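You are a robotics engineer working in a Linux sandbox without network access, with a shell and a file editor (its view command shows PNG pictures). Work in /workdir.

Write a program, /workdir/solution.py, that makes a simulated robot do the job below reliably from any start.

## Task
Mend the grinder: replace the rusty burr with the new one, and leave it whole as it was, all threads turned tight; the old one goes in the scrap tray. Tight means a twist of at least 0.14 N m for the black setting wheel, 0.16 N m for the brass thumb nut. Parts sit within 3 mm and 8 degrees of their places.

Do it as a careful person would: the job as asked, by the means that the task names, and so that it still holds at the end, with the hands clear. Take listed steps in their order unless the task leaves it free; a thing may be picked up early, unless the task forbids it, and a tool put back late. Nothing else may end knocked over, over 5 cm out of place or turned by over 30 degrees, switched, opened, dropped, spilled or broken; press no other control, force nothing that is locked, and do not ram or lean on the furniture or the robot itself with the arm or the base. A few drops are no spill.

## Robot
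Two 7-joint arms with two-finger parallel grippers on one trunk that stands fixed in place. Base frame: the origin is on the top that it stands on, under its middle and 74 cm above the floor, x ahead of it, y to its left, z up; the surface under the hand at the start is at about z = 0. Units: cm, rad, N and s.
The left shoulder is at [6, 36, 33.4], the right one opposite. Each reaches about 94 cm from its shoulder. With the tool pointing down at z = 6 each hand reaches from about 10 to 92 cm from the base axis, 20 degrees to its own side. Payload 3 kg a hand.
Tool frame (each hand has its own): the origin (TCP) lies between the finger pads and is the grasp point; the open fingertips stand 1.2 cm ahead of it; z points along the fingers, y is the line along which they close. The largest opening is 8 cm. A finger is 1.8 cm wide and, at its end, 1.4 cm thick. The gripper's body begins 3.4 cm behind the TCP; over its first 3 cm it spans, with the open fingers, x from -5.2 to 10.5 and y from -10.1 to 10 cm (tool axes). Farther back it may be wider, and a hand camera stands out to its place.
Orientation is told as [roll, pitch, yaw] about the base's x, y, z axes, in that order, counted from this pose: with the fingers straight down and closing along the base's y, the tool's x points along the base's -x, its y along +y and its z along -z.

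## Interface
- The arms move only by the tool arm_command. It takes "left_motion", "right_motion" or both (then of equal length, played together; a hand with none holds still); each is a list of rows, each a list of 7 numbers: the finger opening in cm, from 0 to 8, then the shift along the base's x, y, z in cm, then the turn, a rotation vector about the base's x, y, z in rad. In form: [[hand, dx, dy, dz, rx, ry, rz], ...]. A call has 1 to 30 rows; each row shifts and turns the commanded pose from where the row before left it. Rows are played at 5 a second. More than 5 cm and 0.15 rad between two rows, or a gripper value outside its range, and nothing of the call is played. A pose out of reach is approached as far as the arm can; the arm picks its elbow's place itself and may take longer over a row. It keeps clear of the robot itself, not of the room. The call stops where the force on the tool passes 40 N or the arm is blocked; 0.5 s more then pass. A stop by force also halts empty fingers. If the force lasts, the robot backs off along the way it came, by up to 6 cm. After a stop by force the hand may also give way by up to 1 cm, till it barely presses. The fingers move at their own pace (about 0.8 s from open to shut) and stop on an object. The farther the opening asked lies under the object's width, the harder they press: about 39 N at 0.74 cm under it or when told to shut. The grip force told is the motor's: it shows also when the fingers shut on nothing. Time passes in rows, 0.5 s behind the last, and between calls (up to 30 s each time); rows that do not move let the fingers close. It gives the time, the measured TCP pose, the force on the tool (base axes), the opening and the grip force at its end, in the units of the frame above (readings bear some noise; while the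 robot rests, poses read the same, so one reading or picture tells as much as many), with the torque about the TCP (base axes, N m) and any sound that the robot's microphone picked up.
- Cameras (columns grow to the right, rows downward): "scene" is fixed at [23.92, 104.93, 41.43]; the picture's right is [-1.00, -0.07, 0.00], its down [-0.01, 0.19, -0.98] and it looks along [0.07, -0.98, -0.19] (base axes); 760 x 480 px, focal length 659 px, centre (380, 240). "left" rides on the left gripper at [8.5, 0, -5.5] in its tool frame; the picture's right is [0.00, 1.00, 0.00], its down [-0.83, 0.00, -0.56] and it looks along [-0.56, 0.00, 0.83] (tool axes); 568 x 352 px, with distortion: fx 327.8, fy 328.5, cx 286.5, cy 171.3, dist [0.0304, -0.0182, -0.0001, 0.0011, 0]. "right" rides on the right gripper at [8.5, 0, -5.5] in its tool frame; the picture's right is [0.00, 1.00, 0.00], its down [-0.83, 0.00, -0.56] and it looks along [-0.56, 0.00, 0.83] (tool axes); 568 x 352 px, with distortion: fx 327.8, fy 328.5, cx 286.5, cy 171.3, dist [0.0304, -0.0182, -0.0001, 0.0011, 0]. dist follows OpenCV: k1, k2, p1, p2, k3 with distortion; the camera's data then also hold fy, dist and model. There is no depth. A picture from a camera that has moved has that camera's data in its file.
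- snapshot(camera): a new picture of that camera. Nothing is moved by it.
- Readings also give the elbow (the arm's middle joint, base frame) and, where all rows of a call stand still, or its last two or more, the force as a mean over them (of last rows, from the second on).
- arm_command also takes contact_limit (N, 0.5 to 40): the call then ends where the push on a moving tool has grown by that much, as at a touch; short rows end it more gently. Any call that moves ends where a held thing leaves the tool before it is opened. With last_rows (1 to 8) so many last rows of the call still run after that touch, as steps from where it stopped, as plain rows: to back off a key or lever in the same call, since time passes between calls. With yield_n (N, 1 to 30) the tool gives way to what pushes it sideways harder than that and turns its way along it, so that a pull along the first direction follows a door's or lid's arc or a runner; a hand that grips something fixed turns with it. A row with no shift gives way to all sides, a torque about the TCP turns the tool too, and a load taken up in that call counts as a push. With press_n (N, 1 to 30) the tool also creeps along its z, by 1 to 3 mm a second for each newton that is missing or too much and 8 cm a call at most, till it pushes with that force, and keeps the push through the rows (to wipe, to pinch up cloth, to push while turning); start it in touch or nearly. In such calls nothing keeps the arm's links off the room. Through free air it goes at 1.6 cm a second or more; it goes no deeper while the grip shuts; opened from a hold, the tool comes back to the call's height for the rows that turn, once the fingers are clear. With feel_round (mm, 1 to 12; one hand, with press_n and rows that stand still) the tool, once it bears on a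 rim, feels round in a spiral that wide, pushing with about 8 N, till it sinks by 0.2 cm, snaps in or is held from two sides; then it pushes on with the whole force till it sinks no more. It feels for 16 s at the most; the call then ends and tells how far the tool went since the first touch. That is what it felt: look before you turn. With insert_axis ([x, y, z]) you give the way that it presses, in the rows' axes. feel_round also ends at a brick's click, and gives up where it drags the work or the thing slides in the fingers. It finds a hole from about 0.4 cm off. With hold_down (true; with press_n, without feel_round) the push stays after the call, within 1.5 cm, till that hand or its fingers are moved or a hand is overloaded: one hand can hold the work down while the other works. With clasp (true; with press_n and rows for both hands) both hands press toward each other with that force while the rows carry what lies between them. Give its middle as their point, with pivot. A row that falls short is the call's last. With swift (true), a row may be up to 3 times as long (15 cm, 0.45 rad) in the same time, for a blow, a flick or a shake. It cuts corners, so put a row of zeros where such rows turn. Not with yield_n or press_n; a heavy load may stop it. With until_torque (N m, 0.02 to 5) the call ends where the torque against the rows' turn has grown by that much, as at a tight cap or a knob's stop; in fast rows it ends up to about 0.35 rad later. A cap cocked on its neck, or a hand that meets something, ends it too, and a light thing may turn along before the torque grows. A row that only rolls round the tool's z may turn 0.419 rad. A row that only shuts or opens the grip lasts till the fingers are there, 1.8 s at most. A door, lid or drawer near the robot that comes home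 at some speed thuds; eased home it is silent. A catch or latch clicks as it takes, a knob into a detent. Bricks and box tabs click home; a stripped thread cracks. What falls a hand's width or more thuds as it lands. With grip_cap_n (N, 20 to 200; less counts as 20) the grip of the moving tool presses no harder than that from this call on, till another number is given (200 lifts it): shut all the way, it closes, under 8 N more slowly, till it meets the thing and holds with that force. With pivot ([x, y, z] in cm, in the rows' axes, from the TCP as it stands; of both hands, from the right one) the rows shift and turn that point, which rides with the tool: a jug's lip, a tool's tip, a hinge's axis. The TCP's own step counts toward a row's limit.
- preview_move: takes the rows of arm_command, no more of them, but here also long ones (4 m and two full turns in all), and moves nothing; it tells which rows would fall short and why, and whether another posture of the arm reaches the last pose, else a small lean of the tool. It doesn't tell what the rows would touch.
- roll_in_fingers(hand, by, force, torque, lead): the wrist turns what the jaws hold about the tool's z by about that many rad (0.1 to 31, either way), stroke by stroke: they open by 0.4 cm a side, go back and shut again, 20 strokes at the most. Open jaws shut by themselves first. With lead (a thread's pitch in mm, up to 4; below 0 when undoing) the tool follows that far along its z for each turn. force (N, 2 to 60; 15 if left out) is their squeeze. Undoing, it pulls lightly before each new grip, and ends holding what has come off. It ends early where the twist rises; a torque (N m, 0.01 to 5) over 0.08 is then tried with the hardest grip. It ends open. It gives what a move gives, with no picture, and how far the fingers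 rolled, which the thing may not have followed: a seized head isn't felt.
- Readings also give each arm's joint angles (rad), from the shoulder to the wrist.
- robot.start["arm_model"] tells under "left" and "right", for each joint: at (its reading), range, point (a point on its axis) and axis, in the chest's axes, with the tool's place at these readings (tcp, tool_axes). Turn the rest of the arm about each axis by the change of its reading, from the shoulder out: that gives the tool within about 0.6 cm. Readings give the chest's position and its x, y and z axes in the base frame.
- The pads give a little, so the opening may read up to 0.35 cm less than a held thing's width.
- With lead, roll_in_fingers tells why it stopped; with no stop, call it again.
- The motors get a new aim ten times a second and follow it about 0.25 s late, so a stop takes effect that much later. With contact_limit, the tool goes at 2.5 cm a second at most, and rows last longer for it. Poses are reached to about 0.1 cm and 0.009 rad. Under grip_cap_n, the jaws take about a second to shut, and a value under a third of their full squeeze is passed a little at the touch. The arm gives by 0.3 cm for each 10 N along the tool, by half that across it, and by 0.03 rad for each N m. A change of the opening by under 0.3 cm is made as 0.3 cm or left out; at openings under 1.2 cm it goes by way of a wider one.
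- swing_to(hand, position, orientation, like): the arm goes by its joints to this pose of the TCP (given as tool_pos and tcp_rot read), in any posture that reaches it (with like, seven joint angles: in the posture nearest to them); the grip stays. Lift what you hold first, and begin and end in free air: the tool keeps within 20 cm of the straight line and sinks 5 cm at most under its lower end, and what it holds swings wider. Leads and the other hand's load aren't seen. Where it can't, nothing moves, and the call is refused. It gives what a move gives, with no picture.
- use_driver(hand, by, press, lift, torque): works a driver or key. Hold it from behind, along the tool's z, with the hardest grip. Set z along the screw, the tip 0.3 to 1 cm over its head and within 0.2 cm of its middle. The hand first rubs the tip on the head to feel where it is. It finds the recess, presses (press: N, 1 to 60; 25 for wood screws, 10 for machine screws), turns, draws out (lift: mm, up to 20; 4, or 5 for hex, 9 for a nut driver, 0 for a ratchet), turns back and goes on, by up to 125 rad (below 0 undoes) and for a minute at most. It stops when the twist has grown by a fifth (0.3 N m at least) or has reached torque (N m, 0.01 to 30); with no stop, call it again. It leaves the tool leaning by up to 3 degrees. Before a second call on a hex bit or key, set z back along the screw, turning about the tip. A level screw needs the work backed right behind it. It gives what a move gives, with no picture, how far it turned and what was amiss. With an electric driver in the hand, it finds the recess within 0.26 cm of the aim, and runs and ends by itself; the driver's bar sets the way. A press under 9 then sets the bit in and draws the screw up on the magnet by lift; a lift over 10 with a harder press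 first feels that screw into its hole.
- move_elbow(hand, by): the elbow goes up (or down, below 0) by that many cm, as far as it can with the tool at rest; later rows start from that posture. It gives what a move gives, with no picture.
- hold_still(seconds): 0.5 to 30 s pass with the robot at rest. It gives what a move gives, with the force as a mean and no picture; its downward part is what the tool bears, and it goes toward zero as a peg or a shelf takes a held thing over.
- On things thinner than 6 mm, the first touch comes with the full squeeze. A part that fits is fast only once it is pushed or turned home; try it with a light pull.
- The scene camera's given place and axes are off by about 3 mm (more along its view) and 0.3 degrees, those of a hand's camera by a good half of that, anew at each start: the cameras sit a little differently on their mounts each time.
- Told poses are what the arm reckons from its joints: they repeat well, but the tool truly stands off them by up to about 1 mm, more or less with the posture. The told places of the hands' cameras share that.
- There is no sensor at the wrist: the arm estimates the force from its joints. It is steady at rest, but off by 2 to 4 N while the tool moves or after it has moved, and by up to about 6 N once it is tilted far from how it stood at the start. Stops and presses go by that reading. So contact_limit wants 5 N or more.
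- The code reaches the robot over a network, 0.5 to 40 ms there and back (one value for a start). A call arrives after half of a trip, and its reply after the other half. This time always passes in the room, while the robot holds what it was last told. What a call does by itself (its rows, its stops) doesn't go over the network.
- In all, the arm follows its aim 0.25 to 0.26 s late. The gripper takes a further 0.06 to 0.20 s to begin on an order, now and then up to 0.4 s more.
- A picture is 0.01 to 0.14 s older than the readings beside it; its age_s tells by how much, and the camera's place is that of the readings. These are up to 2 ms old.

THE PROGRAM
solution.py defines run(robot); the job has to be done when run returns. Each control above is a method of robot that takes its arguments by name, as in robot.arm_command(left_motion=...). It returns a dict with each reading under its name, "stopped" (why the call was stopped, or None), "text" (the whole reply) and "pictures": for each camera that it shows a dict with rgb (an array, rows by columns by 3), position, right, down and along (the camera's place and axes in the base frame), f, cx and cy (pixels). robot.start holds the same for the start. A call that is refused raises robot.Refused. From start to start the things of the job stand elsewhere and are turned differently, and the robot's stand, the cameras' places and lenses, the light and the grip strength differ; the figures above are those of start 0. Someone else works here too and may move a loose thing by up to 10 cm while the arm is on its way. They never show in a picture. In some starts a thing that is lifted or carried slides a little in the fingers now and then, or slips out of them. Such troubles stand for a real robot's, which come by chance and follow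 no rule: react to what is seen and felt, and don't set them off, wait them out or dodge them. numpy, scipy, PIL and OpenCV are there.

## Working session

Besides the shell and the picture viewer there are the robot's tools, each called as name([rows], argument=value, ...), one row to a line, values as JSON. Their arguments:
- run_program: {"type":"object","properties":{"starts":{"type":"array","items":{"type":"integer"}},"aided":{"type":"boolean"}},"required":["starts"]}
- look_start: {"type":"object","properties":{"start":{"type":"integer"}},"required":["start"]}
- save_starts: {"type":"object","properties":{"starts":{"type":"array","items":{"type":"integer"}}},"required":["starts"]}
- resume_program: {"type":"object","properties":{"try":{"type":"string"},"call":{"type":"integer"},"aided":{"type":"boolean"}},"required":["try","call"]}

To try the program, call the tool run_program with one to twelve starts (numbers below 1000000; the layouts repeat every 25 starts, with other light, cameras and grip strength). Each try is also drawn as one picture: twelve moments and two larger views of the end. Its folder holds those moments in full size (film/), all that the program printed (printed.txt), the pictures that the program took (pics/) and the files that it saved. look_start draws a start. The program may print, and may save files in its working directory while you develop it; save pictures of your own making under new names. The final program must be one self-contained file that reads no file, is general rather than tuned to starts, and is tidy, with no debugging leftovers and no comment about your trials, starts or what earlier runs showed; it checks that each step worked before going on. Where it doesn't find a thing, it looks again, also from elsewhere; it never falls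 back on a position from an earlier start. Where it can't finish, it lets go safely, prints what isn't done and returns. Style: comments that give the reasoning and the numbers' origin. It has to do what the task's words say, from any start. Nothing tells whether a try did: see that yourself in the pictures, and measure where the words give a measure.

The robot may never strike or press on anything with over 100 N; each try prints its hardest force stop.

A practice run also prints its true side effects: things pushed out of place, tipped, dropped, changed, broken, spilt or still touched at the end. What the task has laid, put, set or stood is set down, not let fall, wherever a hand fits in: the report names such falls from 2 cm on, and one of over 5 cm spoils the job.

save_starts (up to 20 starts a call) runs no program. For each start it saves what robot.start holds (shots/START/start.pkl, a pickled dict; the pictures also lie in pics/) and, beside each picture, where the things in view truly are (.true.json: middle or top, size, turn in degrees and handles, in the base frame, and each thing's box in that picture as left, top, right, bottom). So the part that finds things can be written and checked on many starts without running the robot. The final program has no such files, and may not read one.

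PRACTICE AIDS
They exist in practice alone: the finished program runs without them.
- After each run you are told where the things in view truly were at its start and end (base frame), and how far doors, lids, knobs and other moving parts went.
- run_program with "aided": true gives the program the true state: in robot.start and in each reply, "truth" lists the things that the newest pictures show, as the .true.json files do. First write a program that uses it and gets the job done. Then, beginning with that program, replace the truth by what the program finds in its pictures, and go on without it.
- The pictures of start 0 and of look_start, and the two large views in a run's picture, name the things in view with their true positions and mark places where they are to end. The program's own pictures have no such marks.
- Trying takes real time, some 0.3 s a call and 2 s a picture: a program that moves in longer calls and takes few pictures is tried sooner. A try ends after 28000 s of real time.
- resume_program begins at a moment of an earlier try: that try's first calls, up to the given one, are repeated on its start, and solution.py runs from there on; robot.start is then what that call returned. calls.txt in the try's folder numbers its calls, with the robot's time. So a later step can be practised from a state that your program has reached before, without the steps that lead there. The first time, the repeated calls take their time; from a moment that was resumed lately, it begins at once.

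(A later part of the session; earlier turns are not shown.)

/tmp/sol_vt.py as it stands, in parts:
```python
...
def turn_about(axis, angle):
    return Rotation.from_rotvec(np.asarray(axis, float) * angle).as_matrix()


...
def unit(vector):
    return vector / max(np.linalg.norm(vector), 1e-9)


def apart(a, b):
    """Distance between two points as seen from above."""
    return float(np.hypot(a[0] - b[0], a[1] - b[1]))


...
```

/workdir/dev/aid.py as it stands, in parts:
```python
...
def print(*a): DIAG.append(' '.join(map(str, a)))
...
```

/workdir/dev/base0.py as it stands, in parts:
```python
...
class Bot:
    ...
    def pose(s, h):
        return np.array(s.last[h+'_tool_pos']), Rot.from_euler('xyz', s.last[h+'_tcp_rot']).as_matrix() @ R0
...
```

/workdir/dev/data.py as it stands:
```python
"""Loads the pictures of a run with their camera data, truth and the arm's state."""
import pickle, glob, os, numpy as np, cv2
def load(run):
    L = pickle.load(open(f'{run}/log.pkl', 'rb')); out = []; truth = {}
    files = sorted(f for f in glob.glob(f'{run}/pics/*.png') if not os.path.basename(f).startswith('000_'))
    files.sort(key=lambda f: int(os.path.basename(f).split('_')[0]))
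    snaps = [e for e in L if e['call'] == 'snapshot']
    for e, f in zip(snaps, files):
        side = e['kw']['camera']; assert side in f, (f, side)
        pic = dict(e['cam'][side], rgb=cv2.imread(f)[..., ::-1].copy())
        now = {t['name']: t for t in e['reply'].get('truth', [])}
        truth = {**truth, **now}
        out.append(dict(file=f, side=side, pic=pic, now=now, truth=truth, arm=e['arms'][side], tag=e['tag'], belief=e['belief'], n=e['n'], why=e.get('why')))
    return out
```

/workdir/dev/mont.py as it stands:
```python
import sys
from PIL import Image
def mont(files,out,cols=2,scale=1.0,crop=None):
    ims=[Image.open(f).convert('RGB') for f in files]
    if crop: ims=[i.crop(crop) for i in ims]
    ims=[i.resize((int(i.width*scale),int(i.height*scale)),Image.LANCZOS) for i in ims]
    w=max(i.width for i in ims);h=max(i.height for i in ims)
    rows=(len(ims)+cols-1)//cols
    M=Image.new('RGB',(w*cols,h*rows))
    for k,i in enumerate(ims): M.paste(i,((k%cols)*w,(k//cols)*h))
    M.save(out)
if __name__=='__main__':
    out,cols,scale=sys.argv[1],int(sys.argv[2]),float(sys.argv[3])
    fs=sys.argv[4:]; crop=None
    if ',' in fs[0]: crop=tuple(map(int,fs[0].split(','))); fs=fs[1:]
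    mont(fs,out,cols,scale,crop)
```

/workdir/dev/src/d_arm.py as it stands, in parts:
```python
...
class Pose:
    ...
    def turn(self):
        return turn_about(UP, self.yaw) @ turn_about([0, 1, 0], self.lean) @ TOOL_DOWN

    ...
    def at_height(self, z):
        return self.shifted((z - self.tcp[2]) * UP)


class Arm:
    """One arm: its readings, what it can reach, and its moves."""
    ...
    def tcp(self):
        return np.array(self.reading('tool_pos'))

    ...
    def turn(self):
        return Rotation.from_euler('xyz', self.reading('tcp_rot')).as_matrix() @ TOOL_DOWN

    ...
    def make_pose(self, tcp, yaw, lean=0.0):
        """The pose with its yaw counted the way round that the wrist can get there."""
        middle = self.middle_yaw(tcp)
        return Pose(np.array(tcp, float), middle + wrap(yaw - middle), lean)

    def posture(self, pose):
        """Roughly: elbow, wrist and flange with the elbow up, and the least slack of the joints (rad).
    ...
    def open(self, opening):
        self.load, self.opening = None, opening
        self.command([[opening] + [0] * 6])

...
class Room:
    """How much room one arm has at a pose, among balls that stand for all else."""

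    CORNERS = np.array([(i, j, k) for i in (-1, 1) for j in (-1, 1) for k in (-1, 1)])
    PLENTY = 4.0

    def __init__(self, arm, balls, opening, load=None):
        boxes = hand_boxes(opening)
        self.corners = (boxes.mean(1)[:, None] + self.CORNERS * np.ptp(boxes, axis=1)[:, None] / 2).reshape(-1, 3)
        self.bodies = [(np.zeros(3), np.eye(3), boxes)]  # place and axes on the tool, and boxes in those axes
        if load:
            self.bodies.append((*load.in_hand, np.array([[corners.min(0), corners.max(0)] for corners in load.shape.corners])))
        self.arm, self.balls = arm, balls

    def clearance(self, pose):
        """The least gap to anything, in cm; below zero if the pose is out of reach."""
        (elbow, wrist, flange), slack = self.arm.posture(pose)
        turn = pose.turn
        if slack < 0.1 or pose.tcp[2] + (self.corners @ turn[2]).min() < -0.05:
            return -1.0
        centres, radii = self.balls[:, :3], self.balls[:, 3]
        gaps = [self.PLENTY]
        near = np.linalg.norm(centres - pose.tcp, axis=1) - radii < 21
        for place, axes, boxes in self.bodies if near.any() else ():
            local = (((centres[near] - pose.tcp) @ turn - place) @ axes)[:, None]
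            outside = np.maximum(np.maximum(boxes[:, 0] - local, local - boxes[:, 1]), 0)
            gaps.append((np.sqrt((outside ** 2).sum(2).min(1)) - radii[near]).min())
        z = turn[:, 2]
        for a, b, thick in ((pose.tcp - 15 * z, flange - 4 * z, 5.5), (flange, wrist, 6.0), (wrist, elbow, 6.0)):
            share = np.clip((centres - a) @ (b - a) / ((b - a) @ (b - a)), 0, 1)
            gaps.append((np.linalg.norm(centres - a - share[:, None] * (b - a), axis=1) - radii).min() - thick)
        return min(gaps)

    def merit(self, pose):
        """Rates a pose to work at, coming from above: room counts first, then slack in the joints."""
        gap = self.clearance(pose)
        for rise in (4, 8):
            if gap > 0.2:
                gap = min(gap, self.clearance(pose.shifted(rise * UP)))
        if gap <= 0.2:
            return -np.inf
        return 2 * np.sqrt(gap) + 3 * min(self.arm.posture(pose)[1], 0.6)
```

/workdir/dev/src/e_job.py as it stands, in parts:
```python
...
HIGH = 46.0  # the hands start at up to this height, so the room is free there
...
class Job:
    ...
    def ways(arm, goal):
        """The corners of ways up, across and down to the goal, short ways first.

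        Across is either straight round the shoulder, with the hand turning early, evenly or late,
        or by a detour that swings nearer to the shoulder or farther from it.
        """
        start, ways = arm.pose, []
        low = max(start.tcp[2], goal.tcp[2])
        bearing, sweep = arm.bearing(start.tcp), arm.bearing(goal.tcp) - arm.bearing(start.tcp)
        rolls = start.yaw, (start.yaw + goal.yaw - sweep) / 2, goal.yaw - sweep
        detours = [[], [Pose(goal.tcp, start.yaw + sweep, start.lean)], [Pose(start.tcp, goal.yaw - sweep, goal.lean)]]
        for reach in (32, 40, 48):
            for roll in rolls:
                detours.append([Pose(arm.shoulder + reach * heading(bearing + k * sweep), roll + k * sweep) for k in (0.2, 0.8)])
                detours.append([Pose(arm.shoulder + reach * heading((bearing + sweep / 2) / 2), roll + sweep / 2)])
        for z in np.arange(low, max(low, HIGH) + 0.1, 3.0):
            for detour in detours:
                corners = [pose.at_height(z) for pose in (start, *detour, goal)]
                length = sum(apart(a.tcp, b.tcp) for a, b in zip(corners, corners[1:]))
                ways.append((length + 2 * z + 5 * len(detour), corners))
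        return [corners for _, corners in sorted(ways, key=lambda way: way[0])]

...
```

View /workdir/runs/025_start41/film.png

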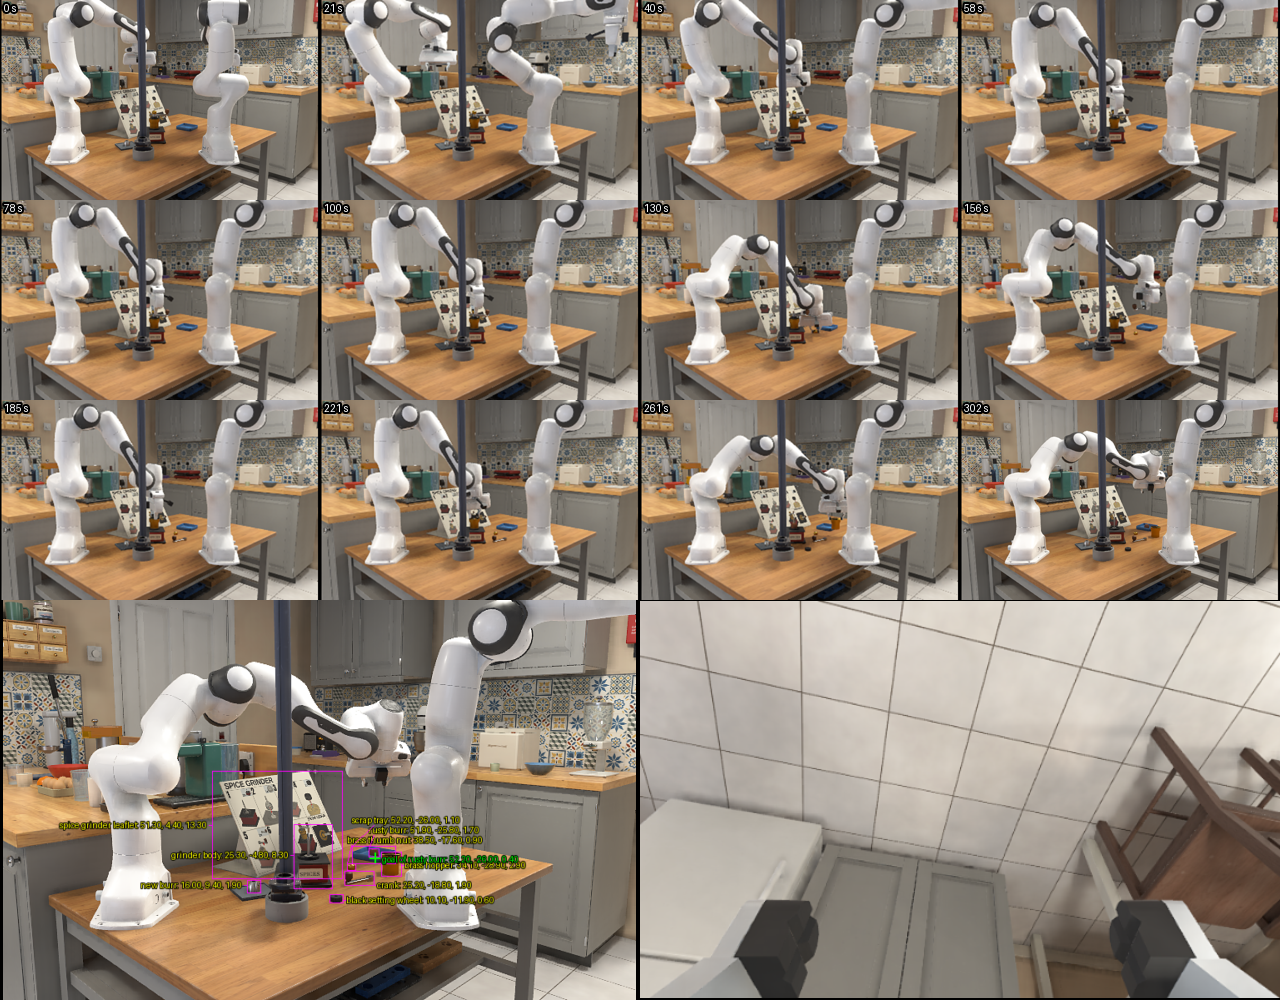

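```bash
cd /workdir; python3 - <<'EOF'
import pickle
L=pickle.load(open('/workdir/runs/025_start37/log.pkl','rb'))
for e in L:
    if e['n'] in (210,):
        print(e['n'], {k:v for k,v in e['reply'].items() if k not in('truth',) and not k.startswith('chest') and not k.startswith('left_') and not k.startswith('stopped in')})
import numpy as np
for n,calls in ((27,[84]),(31,[255]),(36,[154,315]),(37,[106,287])):
    L=pickle.load(open(f'/workdir/runs/025_start{n}/log.pkl','rb'))
    for c in calls:
        print(n,[(e['n'],e['why'][-2][:5],e['reply'].get('time_s'),np.round(e['arms'][('left' if 'left_motion' in e['kw'] else 'right')]['tcp'],0).tolist()) for e in L if c-4<=e['n']<=c+1 and e['call']=='arm_command'])
EOF
ls runs/025_start32/film; python3 dev/mont.py v/m1.png 2 0.8 runs/025_start32/film/03*.png runs/025_start32/film/07*.png
```

```text
210 {'stopped': 'stopped in row 10 (right hand): the force on the tool passed its limit at 40 N (the readings are from after the stop); the commanded pose is now the measured one', 'time_s': 291.4, 'right_tool_pos': [33.92, -3.94, 6.49], 'right_tcp_rot': [0.003, 0.004, 1.569], 'right_ft_force': [1.0, -1.8, -2.0], 'right_moment': [0.02, 0.23, -0.06], 'right_width': 5.68, 'right_grasp_force': 43.6, 'right_joint angles': [0.539, 0.257, 0.267, 2.623, -0.237, 0.283, -0.543], 'right_elbow': [18.41, -26.12, 62.01], "right joints allow a turn about the tool's z of": [3.665, -3.665], 'stops so far': '1, the hardest at 40 N'}
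27 [(80, 'roll', 123.4, [29.0, -6.0, 17.0]), (81, 'play', 124.1, [29.0, -6.0, 17.0]), (82, 'play', 125.5, [29.0, -6.0, 18.0]), (84, 'play', 130.3, [29.0, -6.0, 19.0]), (85, 'open', 131.5, [27.0, -23.0, 19.0])]
31 [(251, 'play', 340.5, [29.0, 5.0, 6.0]), (252, 'shut', 342.1, [29.0, 5.0, 6.0]), (253, 'play', 343.0, [29.0, 5.0, 6.0]), (255, 'play', 344.7, [29.0, 5.0, 10.0]), (256, 'open', 346.2, [29.0, 5.0, 24.0])]
36 [(150, 'roll', 218.9, [23.0, -12.0, 15.0]), (151, 'shut', 220.0, [23.0, -12.0, 15.0]), (152, 'roll', 222.9, [23.0, -12.0, 15.0]), (153, 'play', 223.6, [23.0, -12.0, 15.0]), (154, 'play', 226.2, [23.0, -12.0, 15.0]), (155, 'open', 227.3, [23.0, -12.0, 19.0])]
36 [(311, 'play', 424.5, [33.0, -7.0, 7.0]), (312, 'shut', 426.1, [33.0, -7.0, 7.0]), (313, 'play', 427.0, [33.0, -7.0, 7.0]), (315, 'play', 428.4, [33.0, -7.0, 9.0]), (316, 'open', 429.7, [33.0, -7.0, 23.0])]
37 [(102, 'play', 144.7, [17.0, 13.0, 16.0]), (103, 'shut', 145.8, [17.0, 13.0, 16.0]), (104, 'play', 147.9, [17.0, 13.0, 16.0]), (106, 'play', 150.7, [17.0, 13.0, 19.0]), (107, 'open', 151.8, [18.0, 13.0, 19.0])]
37 [(283, 'shut', 373.1, [34.0, -4.0, 6.0]), (284, 'play', 374.0, [34.0, -4.0, 6.0]), (286, 'play', 375.5, [34.0, -4.0, 9.0]), (287, 'play', 377.2, [34.0, -4.0, 24.0]), (288, 'open', 378.7, [22.0, 9.0, 24.0])]
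00_0s.png
01_31s.png
02_66s.png
03_91s.png
04_120s.png
05_150s.png
06_220s.png
07_276s.png
08_343s.png
09_424s.png
10_587s.png
11_679s.png
```

View /workdir/v/m1.png

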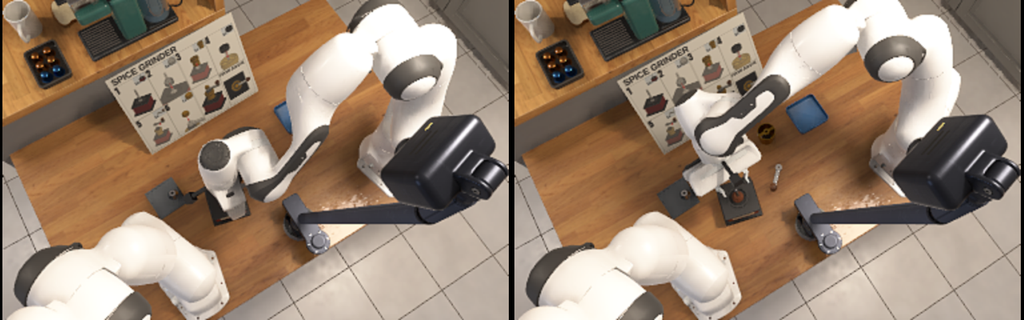

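```bash
cd /workdir; python3 - <<'EOF'
p='dev/src/d_arm.py'; s=open(p).read()
old=s[s.index("        z = turn[:, 2]\n        for a, b, thick in"):s.index("    def merit(self, pose):")]
new='''        # The forearm reaches round the wrist on the trunk's side, 13 cm out; when the elbow drifts,
        # that bulge swings back by up to 0.4 rad.
        z = turn[:, 2]
        bulge = wrist + 8.5 * self.arm.outward * unit(np.cross(z, flange - wrist))
        swung = flange + turn_about(z, -0.4 * self.arm.outward) @ (bulge - flange)
        ends = np.array([(pose.tcp - 15 * z, flange - 4 * z), (flange, wrist), (wrist, elbow),
                         (wrist, bulge), (bulge, swung), (bulge, (wrist + elbow) / 2)])
        runs, offsets = ends[:, 1] - ends[:, 0], centres - ends[:, :1]
        along = (offsets @ runs[..., None])[..., 0]
        shares = np.clip(along / (runs ** 2).sum(1)[:, None], 0, 1)
        squares = (offsets ** 2).sum(2) - 2 * shares * along + shares ** 2 * (runs ** 2).sum(1)[:, None]
        return min(*gaps, (np.sqrt(np.abs(squares)) - radii - self.THICKNESS).min())

'''
s=s.replace(old,new)
s=s.replace('''    PLENTY = 4.0
''','''    PLENTY = 4.0
    THICKNESS = np.array([[5.5], [6.0], [6.0], [5.0], [4.5], [4.0]])  # the radii of the links
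''')
open(p,'w').write(s)
p='dev/src/e_job.py'; s=open(p).read()
s=s.replace('''        low = max(start.tcp[2], goal.tcp[2])
        bearing, sweep''','''        low, high = sorted([start.tcp[2], goal.tcp[2]])
        bearing, sweep''')
s=s.replace('''        for z in np.arange(low, max(low, HIGH) + 0.1, 3.0):
            for detour in detours:
                corners = [pose.at_height(z) for pose in (start, *detour, goal)]
                length = sum(apart(a.tcp, b.tcp) for a, b in zip(corners, corners[1:]))
                ways.append((length + 2 * z + 5 * len(detour), corners))''','''        for z in (*np.arange(high, max(high, HIGH) + 0.1, 3.0), *np.arange(high - 6, max(low, 20), -6.0)):
            for detour in detours:
                corners = [pose.at_height(z) for pose in (start, *detour, goal)]
                length = sum(apart(a.tcp, b.tcp) for a, b in zip(corners, corners[1:]))
                ways.append((length + 2 * abs(z - high) + 5 * len(detour), corners))''')
open(p,'w').write(s)
EOF
cat > /tmp/t1.py <<'EOF'
import sys; sys.path.insert(0,'/workdir/dev')
import pickle, numpy as np, time
from vt import S
class R: start=pickle.load(open('/workdir/shots/16/start.pkl','rb'))
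for side,p in (('left',[38,-17,2.4]),('right',[22,15,2.4])):
    arm=S.Arm(R,side); pose=arm.make_pose(p,0.0); (el,wr,fl),_=arm.posture(pose); z=pose.turn[:,2]
    b=wr+8.5*arm.outward*S.unit(np.cross(z,fl-wr)); sw=fl+S.turn_about(z,-0.4*arm.outward)@(b-fl)
    print(side,el,wr,fl,b,sw)
EOF
python3 /tmp/t1.py
```

```text
left [19.82 13.12 52.19] [33.45 -9.47 23.1 ] [ 38.  -17.   23.1] [ 26.18 -13.86  23.1 ] [ 25.89 -18.71  23.1 ]
right [ 13.02 -13.64  56.15] [19.37  6.62 23.11] [22.   15.   23.11] [11.26  9.16 23.11] [ 9.83 13.8  23.11]
```

```bash
cd /workdir; ls; wc -l dev/src/*.py dev/*.py; cat dev/build.sh; ls runs | tail -30
```

```text
__pycache__
dev
pics
runs
shots
solution.py
start0
summary.txt
v
    54 dev/src/a_head.py
   172 dev/src/b_shapes.py
   233 dev/src/c_vision.py
    50 dev/src/cz_table.py
   304 dev/src/d_arm.py
   583 dev/src/e_job.py
   107 dev/aid.py
    51 dev/base0.py
    14 dev/data.py
     8 dev/dbg.py
    17 dev/e1.py
    24 dev/e10.py
    26 dev/e11.py
    23 dev/e12.py
    23 dev/e13.py
    13 dev/e14.py
    13 dev/e15.py
    32 dev/e16.py
    12 dev/e2.py
     9 dev/e3.py
    21 dev/e4.py
    27 dev/e5.py
    30 dev/e6.py
    15 dev/e7.py
    16 dev/e8.py
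    29 dev/e9.py
    84 dev/mock.py
    16 dev/mont.py
    11 dev/survey_only.py
    30 dev/t_survey.py
    12 dev/trace.py
    53 dev/vt.py
  2112 total
#!/bin/bash
# usage: build.sh [extra files]  -> /workdir/solution.py
cd /workdir/dev
cat src/[a-z]*_*.py "$@" > ../solution.py && python3 -m py_compile ../solution.py && wc -l ../solution.py
020_start25
020_start26
020_start28
020_start30
020_start33
020_start35
020_start38
020_start39
020_start42
020_start44
020_start45
020_start49
021_start26
021_start44
021_start49
022_start26
023_start26
024_start26
025_start27
025_start29
025_start31
025_start32
025_start34
025_start36
025_start37
025_start40
025_start41
025_start43
025_start46
025_start49
```

```bash
cd /workdir; cat dev/src/a_head.py dev/src/b_shapes.py dev/src/c_vision.py
```

```text
"""Mend the spice grinder: change its rusty burr for the new one.

From the top down the shaft carries a thumb nut, the crank, the setting wheel, the hopper and
the burr.  They are taken off in that order and stood on the table, the rusty burr goes into
the scrap tray, and the stack is built up again on the new burr and screwed tight.

Lengths are in cm, angles in rad, forces in N and twists in N m, all in the base frame.
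"""
from dataclasses import dataclass

import cv2
import numpy as np
from scipy import ndimage
from scipy.linalg import block_diag
from scipy.spatial import ConvexHull
from scipy.spatial.transform import Rotation

UP = np.array([0.0, 0.0, 1.0])
TURN = 2 * np.pi


class Stuck(Exception):
    """The job cannot go on."""


class Lost(Exception):
    """A part is not where it should be: in the fingers, or at its last known place."""


class NoWay(Lost):
    """An arm cannot get to where it was meant to go."""


def turn_about(axis, angle):
    return Rotation.from_rotvec(np.asarray(axis, float) * angle).as_matrix()


def heading(angle):
    return np.array([np.cos(angle), np.sin(angle), 0.0])


def wrap(angle, period=TURN):
    return (angle + period / 2) % period - period / 2


def unit(vector):
    return vector / max(np.linalg.norm(vector), 1e-9)


def apart(a, b):
    """Distance between two points as seen from above."""
    return float(np.hypot(a[0] - b[0], a[1] - b[1]))


# ------------------------------------------------------------------------------------------------
# The things: their measured shapes and how each is handled
# ------------------------------------------------------------------------------------------------

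def circle(radius, z, x=0.0, count=32):
    angles = np.arange(count) * TURN / count
    return np.column_stack([x + radius * np.cos(angles), radius * np.sin(angles), np.full(count, float(z))])


def oblong(x0, x1, half, z, cut=0.0):
    """The corners of a level rectangle, cut off by so much."""
    side = [(x0, half - cut), (x0 + cut, half), (x1 - cut, half), (x1, half - cut)]
    return np.array([(x, y, z) for x, y in side] + [(x, -y, z) for x, y in side[::-1]], float)


def square(half, z, cut=0.0):
    return oblong(-half, half, half, z, cut)


def lathe(*profile, x=0.0):
    """A round piece, from (radius, height) pairs."""
    return [circle(radius, z, x) for radius, z in profile]


def slab(half, z0, z1, bevel=0.0):
    """A square piece with bevelled edges."""
    return [square(half - bevel, z0), square(half, z0 + bevel, bevel),
            square(half, z1 - bevel, bevel), square(half - bevel, z1)]


def along_loop(loop, spacing, measure=None):
    """Evenly spaced points on a closed line, and the way the line runs at each.

    The spacing is taken along measure, another drawing of the same line, if that is given.
    """
    measure = loop if measure is None else measure
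    lengths = np.linalg.norm(np.roll(measure, -1, 0) - measure, axis=1)
    ends = np.cumsum(lengths)
    count = int(np.clip(ends[-1] / spacing, 8, 300))
    marks = (np.arange(count) + 0.5) * ends[-1] / count
    side = np.searchsorted(ends, marks)
    runs = (np.roll(loop, -1, 0) - loop)[side]
    return loop[side] + runs * (1 - (ends[side] - marks) / lengths[side])[:, None], runs


class Shape:
    """A thing's form in its own axes, with the origin under its middle and z along its axis.

    pieces: convex pieces, each a list of level loops; their outlines show as edges in a picture.
    rims:   further loops that show as edges.
    marks:  (colour, weight, points): what colour a picture has, or lacks, where the points fall.
    """

    def __init__(self, pieces, rims=(), marks=()):
        self.pieces, self.rims, self.marks = list(pieces), list(rims), list(marks)
        self.corners = [np.vstack(piece) for piece in pieces]
        self.faces = [np.unique(ConvexHull(corners).equations.round(3), axis=0) for corners in self.corners]
        layers = [layer for piece in pieces for low, high in zip(piece, piece[1:])
                  for layer in np.linspace(low, high, int(abs(high[0, 2] - low[0, 2]) / 1.5) + 2)]
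        points = np.vstack([along_loop(layer, 0.7)[0] for layer in layers])
        self.cloud = points[np.unique(np.round(points / 0.5), axis=0, return_index=True)[1]]

    def carrying(self, other, height, yaw):
        """This shape with another one on its axis."""
        moved = lambda points: points @ turn_about(UP, yaw).T + height * UP
        return Shape(self.pieces + [[moved(loop) for loop in piece] for piece in other.pieces],
                     self.rims + [moved(rim) for rim in other.rims],
                     self.marks + [(colour, weight / 2, moved(points)) for colour, weight, points in other.marks if colour == 'brass'])


def dots(radius, z, x=0.0):
    return circle(radius, z, x, 10)


def frame(half, z):
    return along_loop(square(half, z), half / 2)[0]


SHAFT_TOP = 16.6
BODY = Shape([slab(6.0, 0, 0.8, 0.15), slab(5.0, 0.8, 6.5), slab(5.5, 6.5, 7.1, 0.15),
              lathe((0.4, 7.1), (0.4, 13.6), (0.25, SHAFT_TOP))],
             marks=[('grey', 1.0, frame(4.7, 7.1)), ('grey', -0.7, frame(6.8, 7.1)), ('wood', 0.3, dots(11.5, 0))])
TRAY = Shape([[square(5.2, 0, 0.6), square(5.5, 2.2, 0.6)]],
             marks=[('blue', 1.0, frame(4.5, 1.5)), ('blue', -0.7, frame(6.5, 1.5))])
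BOARD = Shape([slab(5.0, 0, 0.9)], [square(4.6, 0.9)],
              marks=[('grey', 1.0, frame(4.2, 0.6)), ('grey', -0.7, frame(6.0, 0.6)), ('wood', 0.3, frame(6.0, 0.6))])
NUT = Shape([lathe((1.1, 0), (1.22, 0.15), (1.22, 0.9), (1.05, 1.25), (0.6, 1.58), (0.2, 1.68))],
            marks=[('brass', 1.0, dots(0.7, 0.9)), ('brass', -0.6, dots(2.3, 0.9))])
WHEEL = Shape([lathe((1.55, 0), (1.55, 1.3))], [circle(1.55, 1.3), circle(0.42, 1.3)],
              marks=[('dark', 1.0, dots(1.0, 0.7)), ('dark', -0.6, dots(2.6, 0.7))])
BURR_PIECES = [lathe((1.5, 0), (1.65, 0.4), (1.6, 1.0), (1.3, 1.9), (0.95, 2.6))]
BURR_RIMS = [circle(0.95, 2.6), circle(0.45, 2.6)]
BURR = Shape(BURR_PIECES, BURR_RIMS, marks=[('grey', 1.0, dots(0.7, 2.6))])
RUSTY = Shape(BURR_PIECES, BURR_RIMS, marks=[('rust', 1.0, dots(1.0, 1.3)), ('rust', -0.6, dots(3.0, 1.3))])
HOPPER = Shape([lathe((2.3, 0), (2.3, 3.2)), lathe((2.3, 3.2), (2.85, 4.6), (2.85, 5.9))],
               [circle(2.85, 5.9), circle(2.55, 5.9), circle(1.0, 5.9), oblong(1.0, 2.5, 0.42, 5.9), oblong(-2.5, -1.0, 0.42, 5.9)],
               marks=[('brass', 1.0, np.vstack([dots(2.3, 5.3), dots(1.5, 2.5)])), ('brass', -0.6, dots(5.0, 3.0))])
CRANK = Shape([lathe((1.03, 0), (1.03, 1.3)), [oblong(0.8, 7.7, 0.6, 0.3), oblong(0.8, 7.7, 0.6, 0.7)],
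               lathe((0.6, 0.7), (0.7, 1.6), x=7.05), lathe((0.7, 1.6), (1.2, 2.3), (1.15, 3.5), (0.6, 4.0), x=7.05)],
              [circle(1.03, 1.3), square(0.3, 1.3)],
              marks=[('grey', 1.0, np.vstack([dots(0.6, 1.0), np.linspace((1.5, 0, 0.6), (5.5, 0, 0.6), 10)])),
                     ('grey', -0.6, oblong(-2.5, 6, 2.3, 0.6, 2.0))])


@dataclass(eq=False)
class Thing:
    name: str
    shape: Shape
    place: np.ndarray = None
    turn: np.ndarray = None

    @property
    def yaw(self):
        return float(np.arctan2(self.turn[1, 0], self.turn[0, 0]))

    @property
    def tilt(self):
        return float(np.arccos(np.clip(self.turn[2, 2], -1, 1)))

    @property
    def middle(self):
        return self.world((self.shape.cloud.min(0) + self.shape.cloud.max(0)) / 2)

    def stand(self, place, yaw=0.0):
        self.place, self.turn = np.array(place, float), turn_about(UP, yaw)

    def world(self, points):
        return self.place + points @ self.turn.T


@dataclass(eq=False)
class Part(Thing):
    seat: float = 0.0
    grip: float = 0.0
    width: float = 0.0
    opening: float = 0.0
    lean: float = 0.0
    holds: tuple = ()
    pitch: float = 0.0
    entry: float = 0.0
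    tight: float = 0.0
    squeeze: float = 40.0
    mounted: bool = True
    in_hand: tuple = None

    def hold(self, tool):
        """Note where the part sits in the axes of a tool that grips it as it stands."""
        self.in_hand = (self.place - tool.tcp) @ tool.turn, tool.turn.T @ self.turn

    def follow(self, tool):
        self.place, self.turn = tool.tcp + tool.turn @ self.in_hand[0], tool.turn @ self.in_hand[1]

    def held_cloud(self):
        return self.in_hand[0] + self.shape.cloud @ self.in_hand[1].T

    def upright_lean(self):
        """The lean of the hand at which the held part stands upright."""
        x, _, z = self.in_hand[1][:, 2]
        return float(np.arctan2(x, -z))


def make_parts():
    leaning = np.radians(44)
    behind = np.radians([0, 8, -8, 15, -15])
    return (Part('thumb nut', NUT, seat=15.6, grip=1.3, width=2.42, opening=4.4, pitch=0.08, entry=0.5, tight=0.16),
            Part('crank', CRANK, seat=14.3, grip=1.35, width=2.05, opening=4.0, holds=(*behind, *(np.pi + behind[::-1]))),
            Part('setting wheel', WHEEL, seat=13.0, grip=1.35, width=3.08, opening=5.0, pitch=0.125, entry=0.52, tight=0.14, squeeze=30.0),
            Part('hopper', HOPPER, seat=7.1, grip=6.5, width=5.7, opening=7.7, holds=tuple(np.arange(36) * TURN / 36)),
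            Part('rusty burr', RUSTY, seat=7.7, grip=1.75, width=3.3, opening=5.0, lean=leaning),
            Part('new burr', BURR, seat=7.7, grip=1.8, width=3.3, opening=5.0, lean=leaning, mounted=False))


# ------------------------------------------------------------------------------------------------
# Seeing
# ------------------------------------------------------------------------------------------------

COLOURS = ('wood', 'brass', 'rust', 'blue', 'grey', 'dark', 'glare')
WOOD_TINT = np.array([0.32, 0.43])  # log(red / green) and log(green / blue) of the table in white light


def finger(side, width):
    """One finger in the tool's axes, drawn a little stout, as it only serves to hide things."""
    loops = [(1.05, -0.1, 1.55, 1.3), (1.05, -0.1, 1.75, -1.0), (1.3, 0.0, 3.2, -3.4)]
    return [np.array([(x * half, side * (width / 2 + y), z) for x, y in ((-1, y0), (1, y0), (1, y1), (-1, y1))])
            for half, y0, y1, z in loops]


def sample(image, pixels):
    """The image between its pixels; zero outside it."""
    flat = np.zeros((-(-pixels[..., 0].size // 1000) * 1000, 2), np.float32)  # OpenCV wants short rows
    flat[:pixels[..., 0].size] = pixels.reshape(-1, 2)
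    values = cv2.remap(image, flat.reshape(-1, 1000, 2), None, cv2.INTER_LINEAR)
    return values.reshape(len(flat), *image.shape[2:])[:pixels[..., 0].size].reshape(pixels.shape[:-1] + image.shape[2:])


class View:
    """A picture from a hand's camera, freed of the lens's distortion and sorted into colours and edges."""

    def __init__(self, picture, arm):
        self.focal = np.array([picture['f'], picture.get('fy', picture['f'])])
        self.centre = np.array([picture['cx'], picture['cy']])
        self.told = np.array(picture['position']), np.array([picture[axis] for axis in ('right', 'down', 'along')]).T
        self.mount = arm.mount
        width = arm.reading('width')
        self.fingers = Thing('fingers', Shape([finger(-1, width), finger(1, width)]), arm.tcp, arm.turn)
        lens = np.array([[self.focal[0], 0, self.centre[0]], [0, self.focal[1], self.centre[1]], [0, 0, 1]])
        maps = cv2.initUndistortRectifyMap(lens, np.array(picture.get('dist', [0.0] * 5)), None, lens,
                                           picture['rgb'].shape[1::-1], cv2.CV_32FC1)
        self.rgb = cv2.remap(picture['rgb'].astype(np.float32), *maps, cv2.INTER_LINEAR, borderMode=cv2.BORDER_REPLICATE)
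        self.clear = 1 - self.cover([self.fingers])
        self.clear[:3] = self.clear[-3:] = self.clear[:, :3] = self.clear[:, -3:] = 0
        self.sort_colours(arm)
        self.find_edges()

    def sort_colours(self, arm):
        rgb = cv2.GaussianBlur(self.rgb, (0, 0), 1.0)
        tint = -np.diff(np.log(rgb + 6), axis=2)  # the 6 keeps the grain of dark spots out of it
        woody = (np.abs(tint - WOOD_TINT) < [0.2, 0.3]).all(2) & (self.clear > 0)
        if arm.cast is None:  # the first picture is mostly of the table, and gives the camera's cast
            arm.cast = np.median(tint[woody], axis=0) - WOOD_TINT
        warm, yellow = np.moveaxis(tint - arm.cast, 2, 0)
        light = rgb[..., 1] / (np.median(rgb[woody][:, 1]) if woody.sum() > 2000 else 140)
        glare = rgb.min(2) > 215
        brass = (yellow > 0.85) | ((yellow > 0.5) & (yellow > 3 * warm))
        rust = (warm > 0.52) & ~brass
        blue = (warm < -0.17) & (yellow < -0.12)
        grey = (np.abs(warm) < 0.15) & (np.abs(yellow) < 0.2) & ~blue
        dark = (grey & (light < 0.85)) | ((light < 0.25) & ~brass & ~rust & (yellow < 0.3))
        wood = (warm > 0.12) & (yellow > 0.12) & ~(brass | rust | grey | dark)
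        masks = (wood, brass, rust, blue, grey | dark, dark, glare)
        self.colours = {name: mask * self.clear for name, mask in zip(COLOURS, masks)}

    def find_edges(self):
        """The colour gradients' products, in shares of the local brightness, so that shade does no harm."""
        rgb = cv2.GaussianBlur(self.rgb, (0, 0), 0.8)
        level = cv2.GaussianBlur(self.rgb.mean(2), (0, 0), 7) + 25
        across, down = (cv2.Scharr(rgb, -1, *way, scale=1 / 32) / level[..., None] for way in ((1, 0), (0, 1)))
        self.gradients = np.dstack([(across ** 2).mean(2), (across * down).mean(2), (down ** 2).mean(2)])

    def camera(self):
        """The camera's place and axes, with what has been learnt about its mount."""
        place, axes = self.told
        return place + axes @ self.mount[:3], axes @ turn_about(self.mount[3:], 1)

    def project(self, points):
        place, axes = self.camera()
        local = (points - place) @ axes
        return local[..., :2] / np.maximum(local[..., 2:], 0.5) * self.focal + self.centre

    def hull(self, corners):
        return corners[cv2.convexHull(self.project(corners).astype(np.float32), returnPoints=False)[:, 0]]

    def cover(self, things, margin=0):
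        """The part of the picture that the things take up."""
        mask = np.zeros(self.rgb.shape[:2], np.uint8)
        for thing in things:
            for corners in thing.shape.corners:
                cv2.fillConvexPoly(mask, np.round(self.project(self.hull(thing.world(corners)))).astype(np.int32), 1)
        return cv2.dilate(mask, np.ones((2 * margin + 1,) * 2, np.uint8)).astype(np.float32)

    def hidden(self, points, things):
        """Whether the ray to each point runs through one of the things, by more than a graze."""
        eye = self.camera()[0]
        hidden = np.zeros(len(points), bool)
        for thing in things:
            start, rays = (eye - thing.place) @ thing.turn, (points - eye) @ thing.turn
            for faces in thing.shape.faces:
                outside, slopes = faces[:, :3] @ start + faces[:, 3] + 0.03, rays @ faces[:, :3].T + 1e-9
                crossings = -outside / slopes
                entry = np.where(slopes < 0, crossings, 0).max(1)
                hidden |= entry < np.where(slopes > 0, crossings, 1).min(1).clip(max=1)
        return hidden

    def outline(self, thing, others):
        """Points, 3 pixels apart, on the edges that a thing should show here, and the edges' normals."""
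        loops = [self.hull(thing.world(corners)) for corners in thing.shape.corners]
        loops += [thing.world(rim) for rim in thing.shape.rims]
        points, runs = map(np.vstack, zip(*(along_loop(loop, 3, self.project(loop)) for loop in loops)))
        pixels = self.project(points)
        normals = (self.project(points + 1e-3 * runs) - pixels) @ [[0, -1], [1, 0]]
        shown = np.flatnonzero(sample(self.clear, pixels) > 0.99)
        shown = shown[~self.hidden(points[shown], [thing, *others])]
        return points[shown], normals[shown] / np.linalg.norm(normals[shown], axis=1, keepdims=True)

    def edge_strength(self, pixels, normals):
        """From 0 to 1, how sharply the picture changes along the normals and not across them."""
        xx, xy, yy = np.moveaxis(sample(self.gradients, pixels), -1, 0)
        x, y = np.moveaxis(normals, -1, 0)
        lengthwise = xx * x * x + 2 * xy * x * y + yy * y * y
        excess = np.sqrt(np.abs(lengthwise)) - np.sqrt(np.abs(xx + yy - lengthwise))
        excess = np.maximum(excess, 0) * sample(self.clear, pixels)
        return excess / (excess + 0.03)  # the wood's grain stays under 0.015, a part's edge is over 0.04


def colour_scores(shape, views, places, turn, others=()):
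    """How well the pictures' colours suit a shape at each of the places; what others cover does not count."""
    clears = [view.clear * (1 - view.cover(others, 2)) for view in views]
    scores = 0.0
    for colour, weight, points in shape.marks:
        found = seen = 0.0
        for view, clear in zip(views, clears):
            pixels = view.project(places[:, None] + points @ turn.T)
            found = found + sample(view.colours[colour] * clear, pixels).mean(1)
            seen = seen + sample(clear, pixels).mean(1)
        scores = scores + weight * found / (seen + 0.2)  # so that a glimpse counts for less than a full view
    return scores


def peaks(scores, places, count, spacing):
    """The indices of the best places that lie at least so far apart."""
    scores, best = scores.copy(), []
    while len(best) < count and scores.max() > -np.inf:
        best.append(np.argmax(scores))
        scores[np.hypot(*(places[:, :2] - places[best[-1], :2]).T) < spacing] = -np.inf
    return best


def on_level(shift, turn=0.0):
    """The slack of a thing that stands on a level face."""
    return np.diag([shift, shift, 0, 0, 0, turn])[[0, 1, 5] if turn else [0, 1]]


def fit(thing, views, slack, others=(), learn_mount=False):
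    """Move a thing till its edges lie on those of the pictures; gives how well they do, from 0 to 1.

    slack has a row (shift, turn) for each way in which the thing may be off, sized by how far.
    With learn_mount, the camera's place on its hand is set right along with it.
    """
    mount, free = views[0].mount, len(slack)
    if learn_mount:  # the task gives about 2 mm and 0.2 degrees
        slack = block_diag(slack, np.diag([0.2] * 3 + [0.004] * 3))
    start = thing.place, thing.turn, mount.copy()

    def put(amounts):
        change = amounts @ slack
        thing.place, thing.turn = start[0] + change[:3], turn_about(change[3:6], 1) @ start[1]
        if learn_mount:
            mount[:] = start[2] + change[6:]

    amounts, quality = np.zeros(len(slack)), 0.0
    dice = np.random.default_rng(0)
    for spread in (1.0, 0.25, 0.0, 0.0):
        outlines = [(view, *view.outline(thing, others)) for view in views]
        outlines = [(view, (points - thing.place) @ thing.turn, normals) for view, points, normals in outlines if len(points)]
        if sum(len(points) for _, points, _ in outlines) < 12:
            return 0.0

        # How far each edge point moves along its normal for each way of being off ...
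        def offsets(amounts):
            put(amounts)
            return np.concatenate([(view.project(thing.world(points)) * normals).sum(1) for view, points, normals in outlines])
        moves = np.column_stack([offsets(amounts + 0.01 * way) for way in np.eye(len(slack))])
        moves = 100 * (moves - offsets(amounts)[:, None])
        # ... and the picture's edges along that normal, in steps of half a pixel.
        reach = min(spread * np.abs(moves).sum(1).max(), 40) + 5
        steps = np.arange(-2 * int(reach), 2 * int(reach) + 1) / 2
        edges = np.vstack([view.edge_strength(view.project(thing.world(points))[:, None] + steps[:, None] * normals[:, None], normals[:, None])
                           for view, points, normals in outlines])
        rows = np.arange(len(edges))
        at = lambda table, shifts: table[rows, np.clip(np.round(2 * (shifts - steps[0])).astype(int), 0, len(steps) - 1)]

        change = np.zeros(len(slack))
        if spread:  # try many poses at once, as the nearest edge need not be the right one
            trials = np.zeros((2000, len(slack)))
            trials[1:, :free] = dice.uniform(-spread, spread, (1999, free))
            scores = at(ndimage.gaussian_filter1d(edges, 2.0), trials @ moves.T).mean(1)
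            change = trials[np.argmax(scores - 0.02 * ((amounts + trials) ** 2).sum(1))]
        for _ in range(8):  # each point is drawn toward the strong edges within a pixel or two of it
            pull = edges ** 4 * np.exp(-0.5 * ((steps - (moves @ change)[:, None]) / 1.3) ** 2)
            mass = pull.sum(1) + 1e-9
            weighted = moves.T * (mass / (mass + 0.2))
            change = np.linalg.solve(weighted @ moves + 4 * np.eye(len(slack)), weighted @ (pull @ steps / mass) - 4 * amounts)
        amounts = amounts + change
        put(amounts)
        quality = at(edges, moves @ change).sum() / (len(edges) + 5)
    return quality


def find(thing, views, places, turns, others=(), tries=2):
    """Set a thing where the pictures show it best, among the places and turns; gives that merit.

    Its colours pick the likely places and its edges decide among them.
    """
    size = np.ptp(thing.shape.cloud[:, 1])
    scores = np.array([colour_scores(thing.shape, views, places, turn, others) for turn in turns])
    found = []
    for index in peaks(scores.max(0), places, tries, size / 2):
        thing.place, thing.turn = places[index], turns[np.argmax(scores[:, index])]
        edges = fit(thing, views, on_level(1.3, 0.2 * (len(turns) > 1)), others)
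        colours = colour_scores(thing.shape, views, thing.place[None], thing.turn, others)[0]
        found.append((edges + 0.5 * colours, thing.place, thing.turn))
    merit, thing.place, thing.turn = max(found, key=lambda item: item[0])
    return merit


def grid(middle, reach, step, z=0.0):
    """Places on a level disc."""
    offsets = np.arange(-reach, reach + 1e-6, step)
    return np.array([(middle[0] + x, middle[1] + y, z) for x in offsets for y in offsets if np.hypot(x, y) <= reach])


def level_turns(period, step=np.radians(15)):
    return [turn_about(UP, yaw) for yaw in np.arange(0, period - 1e-6, step)]
```

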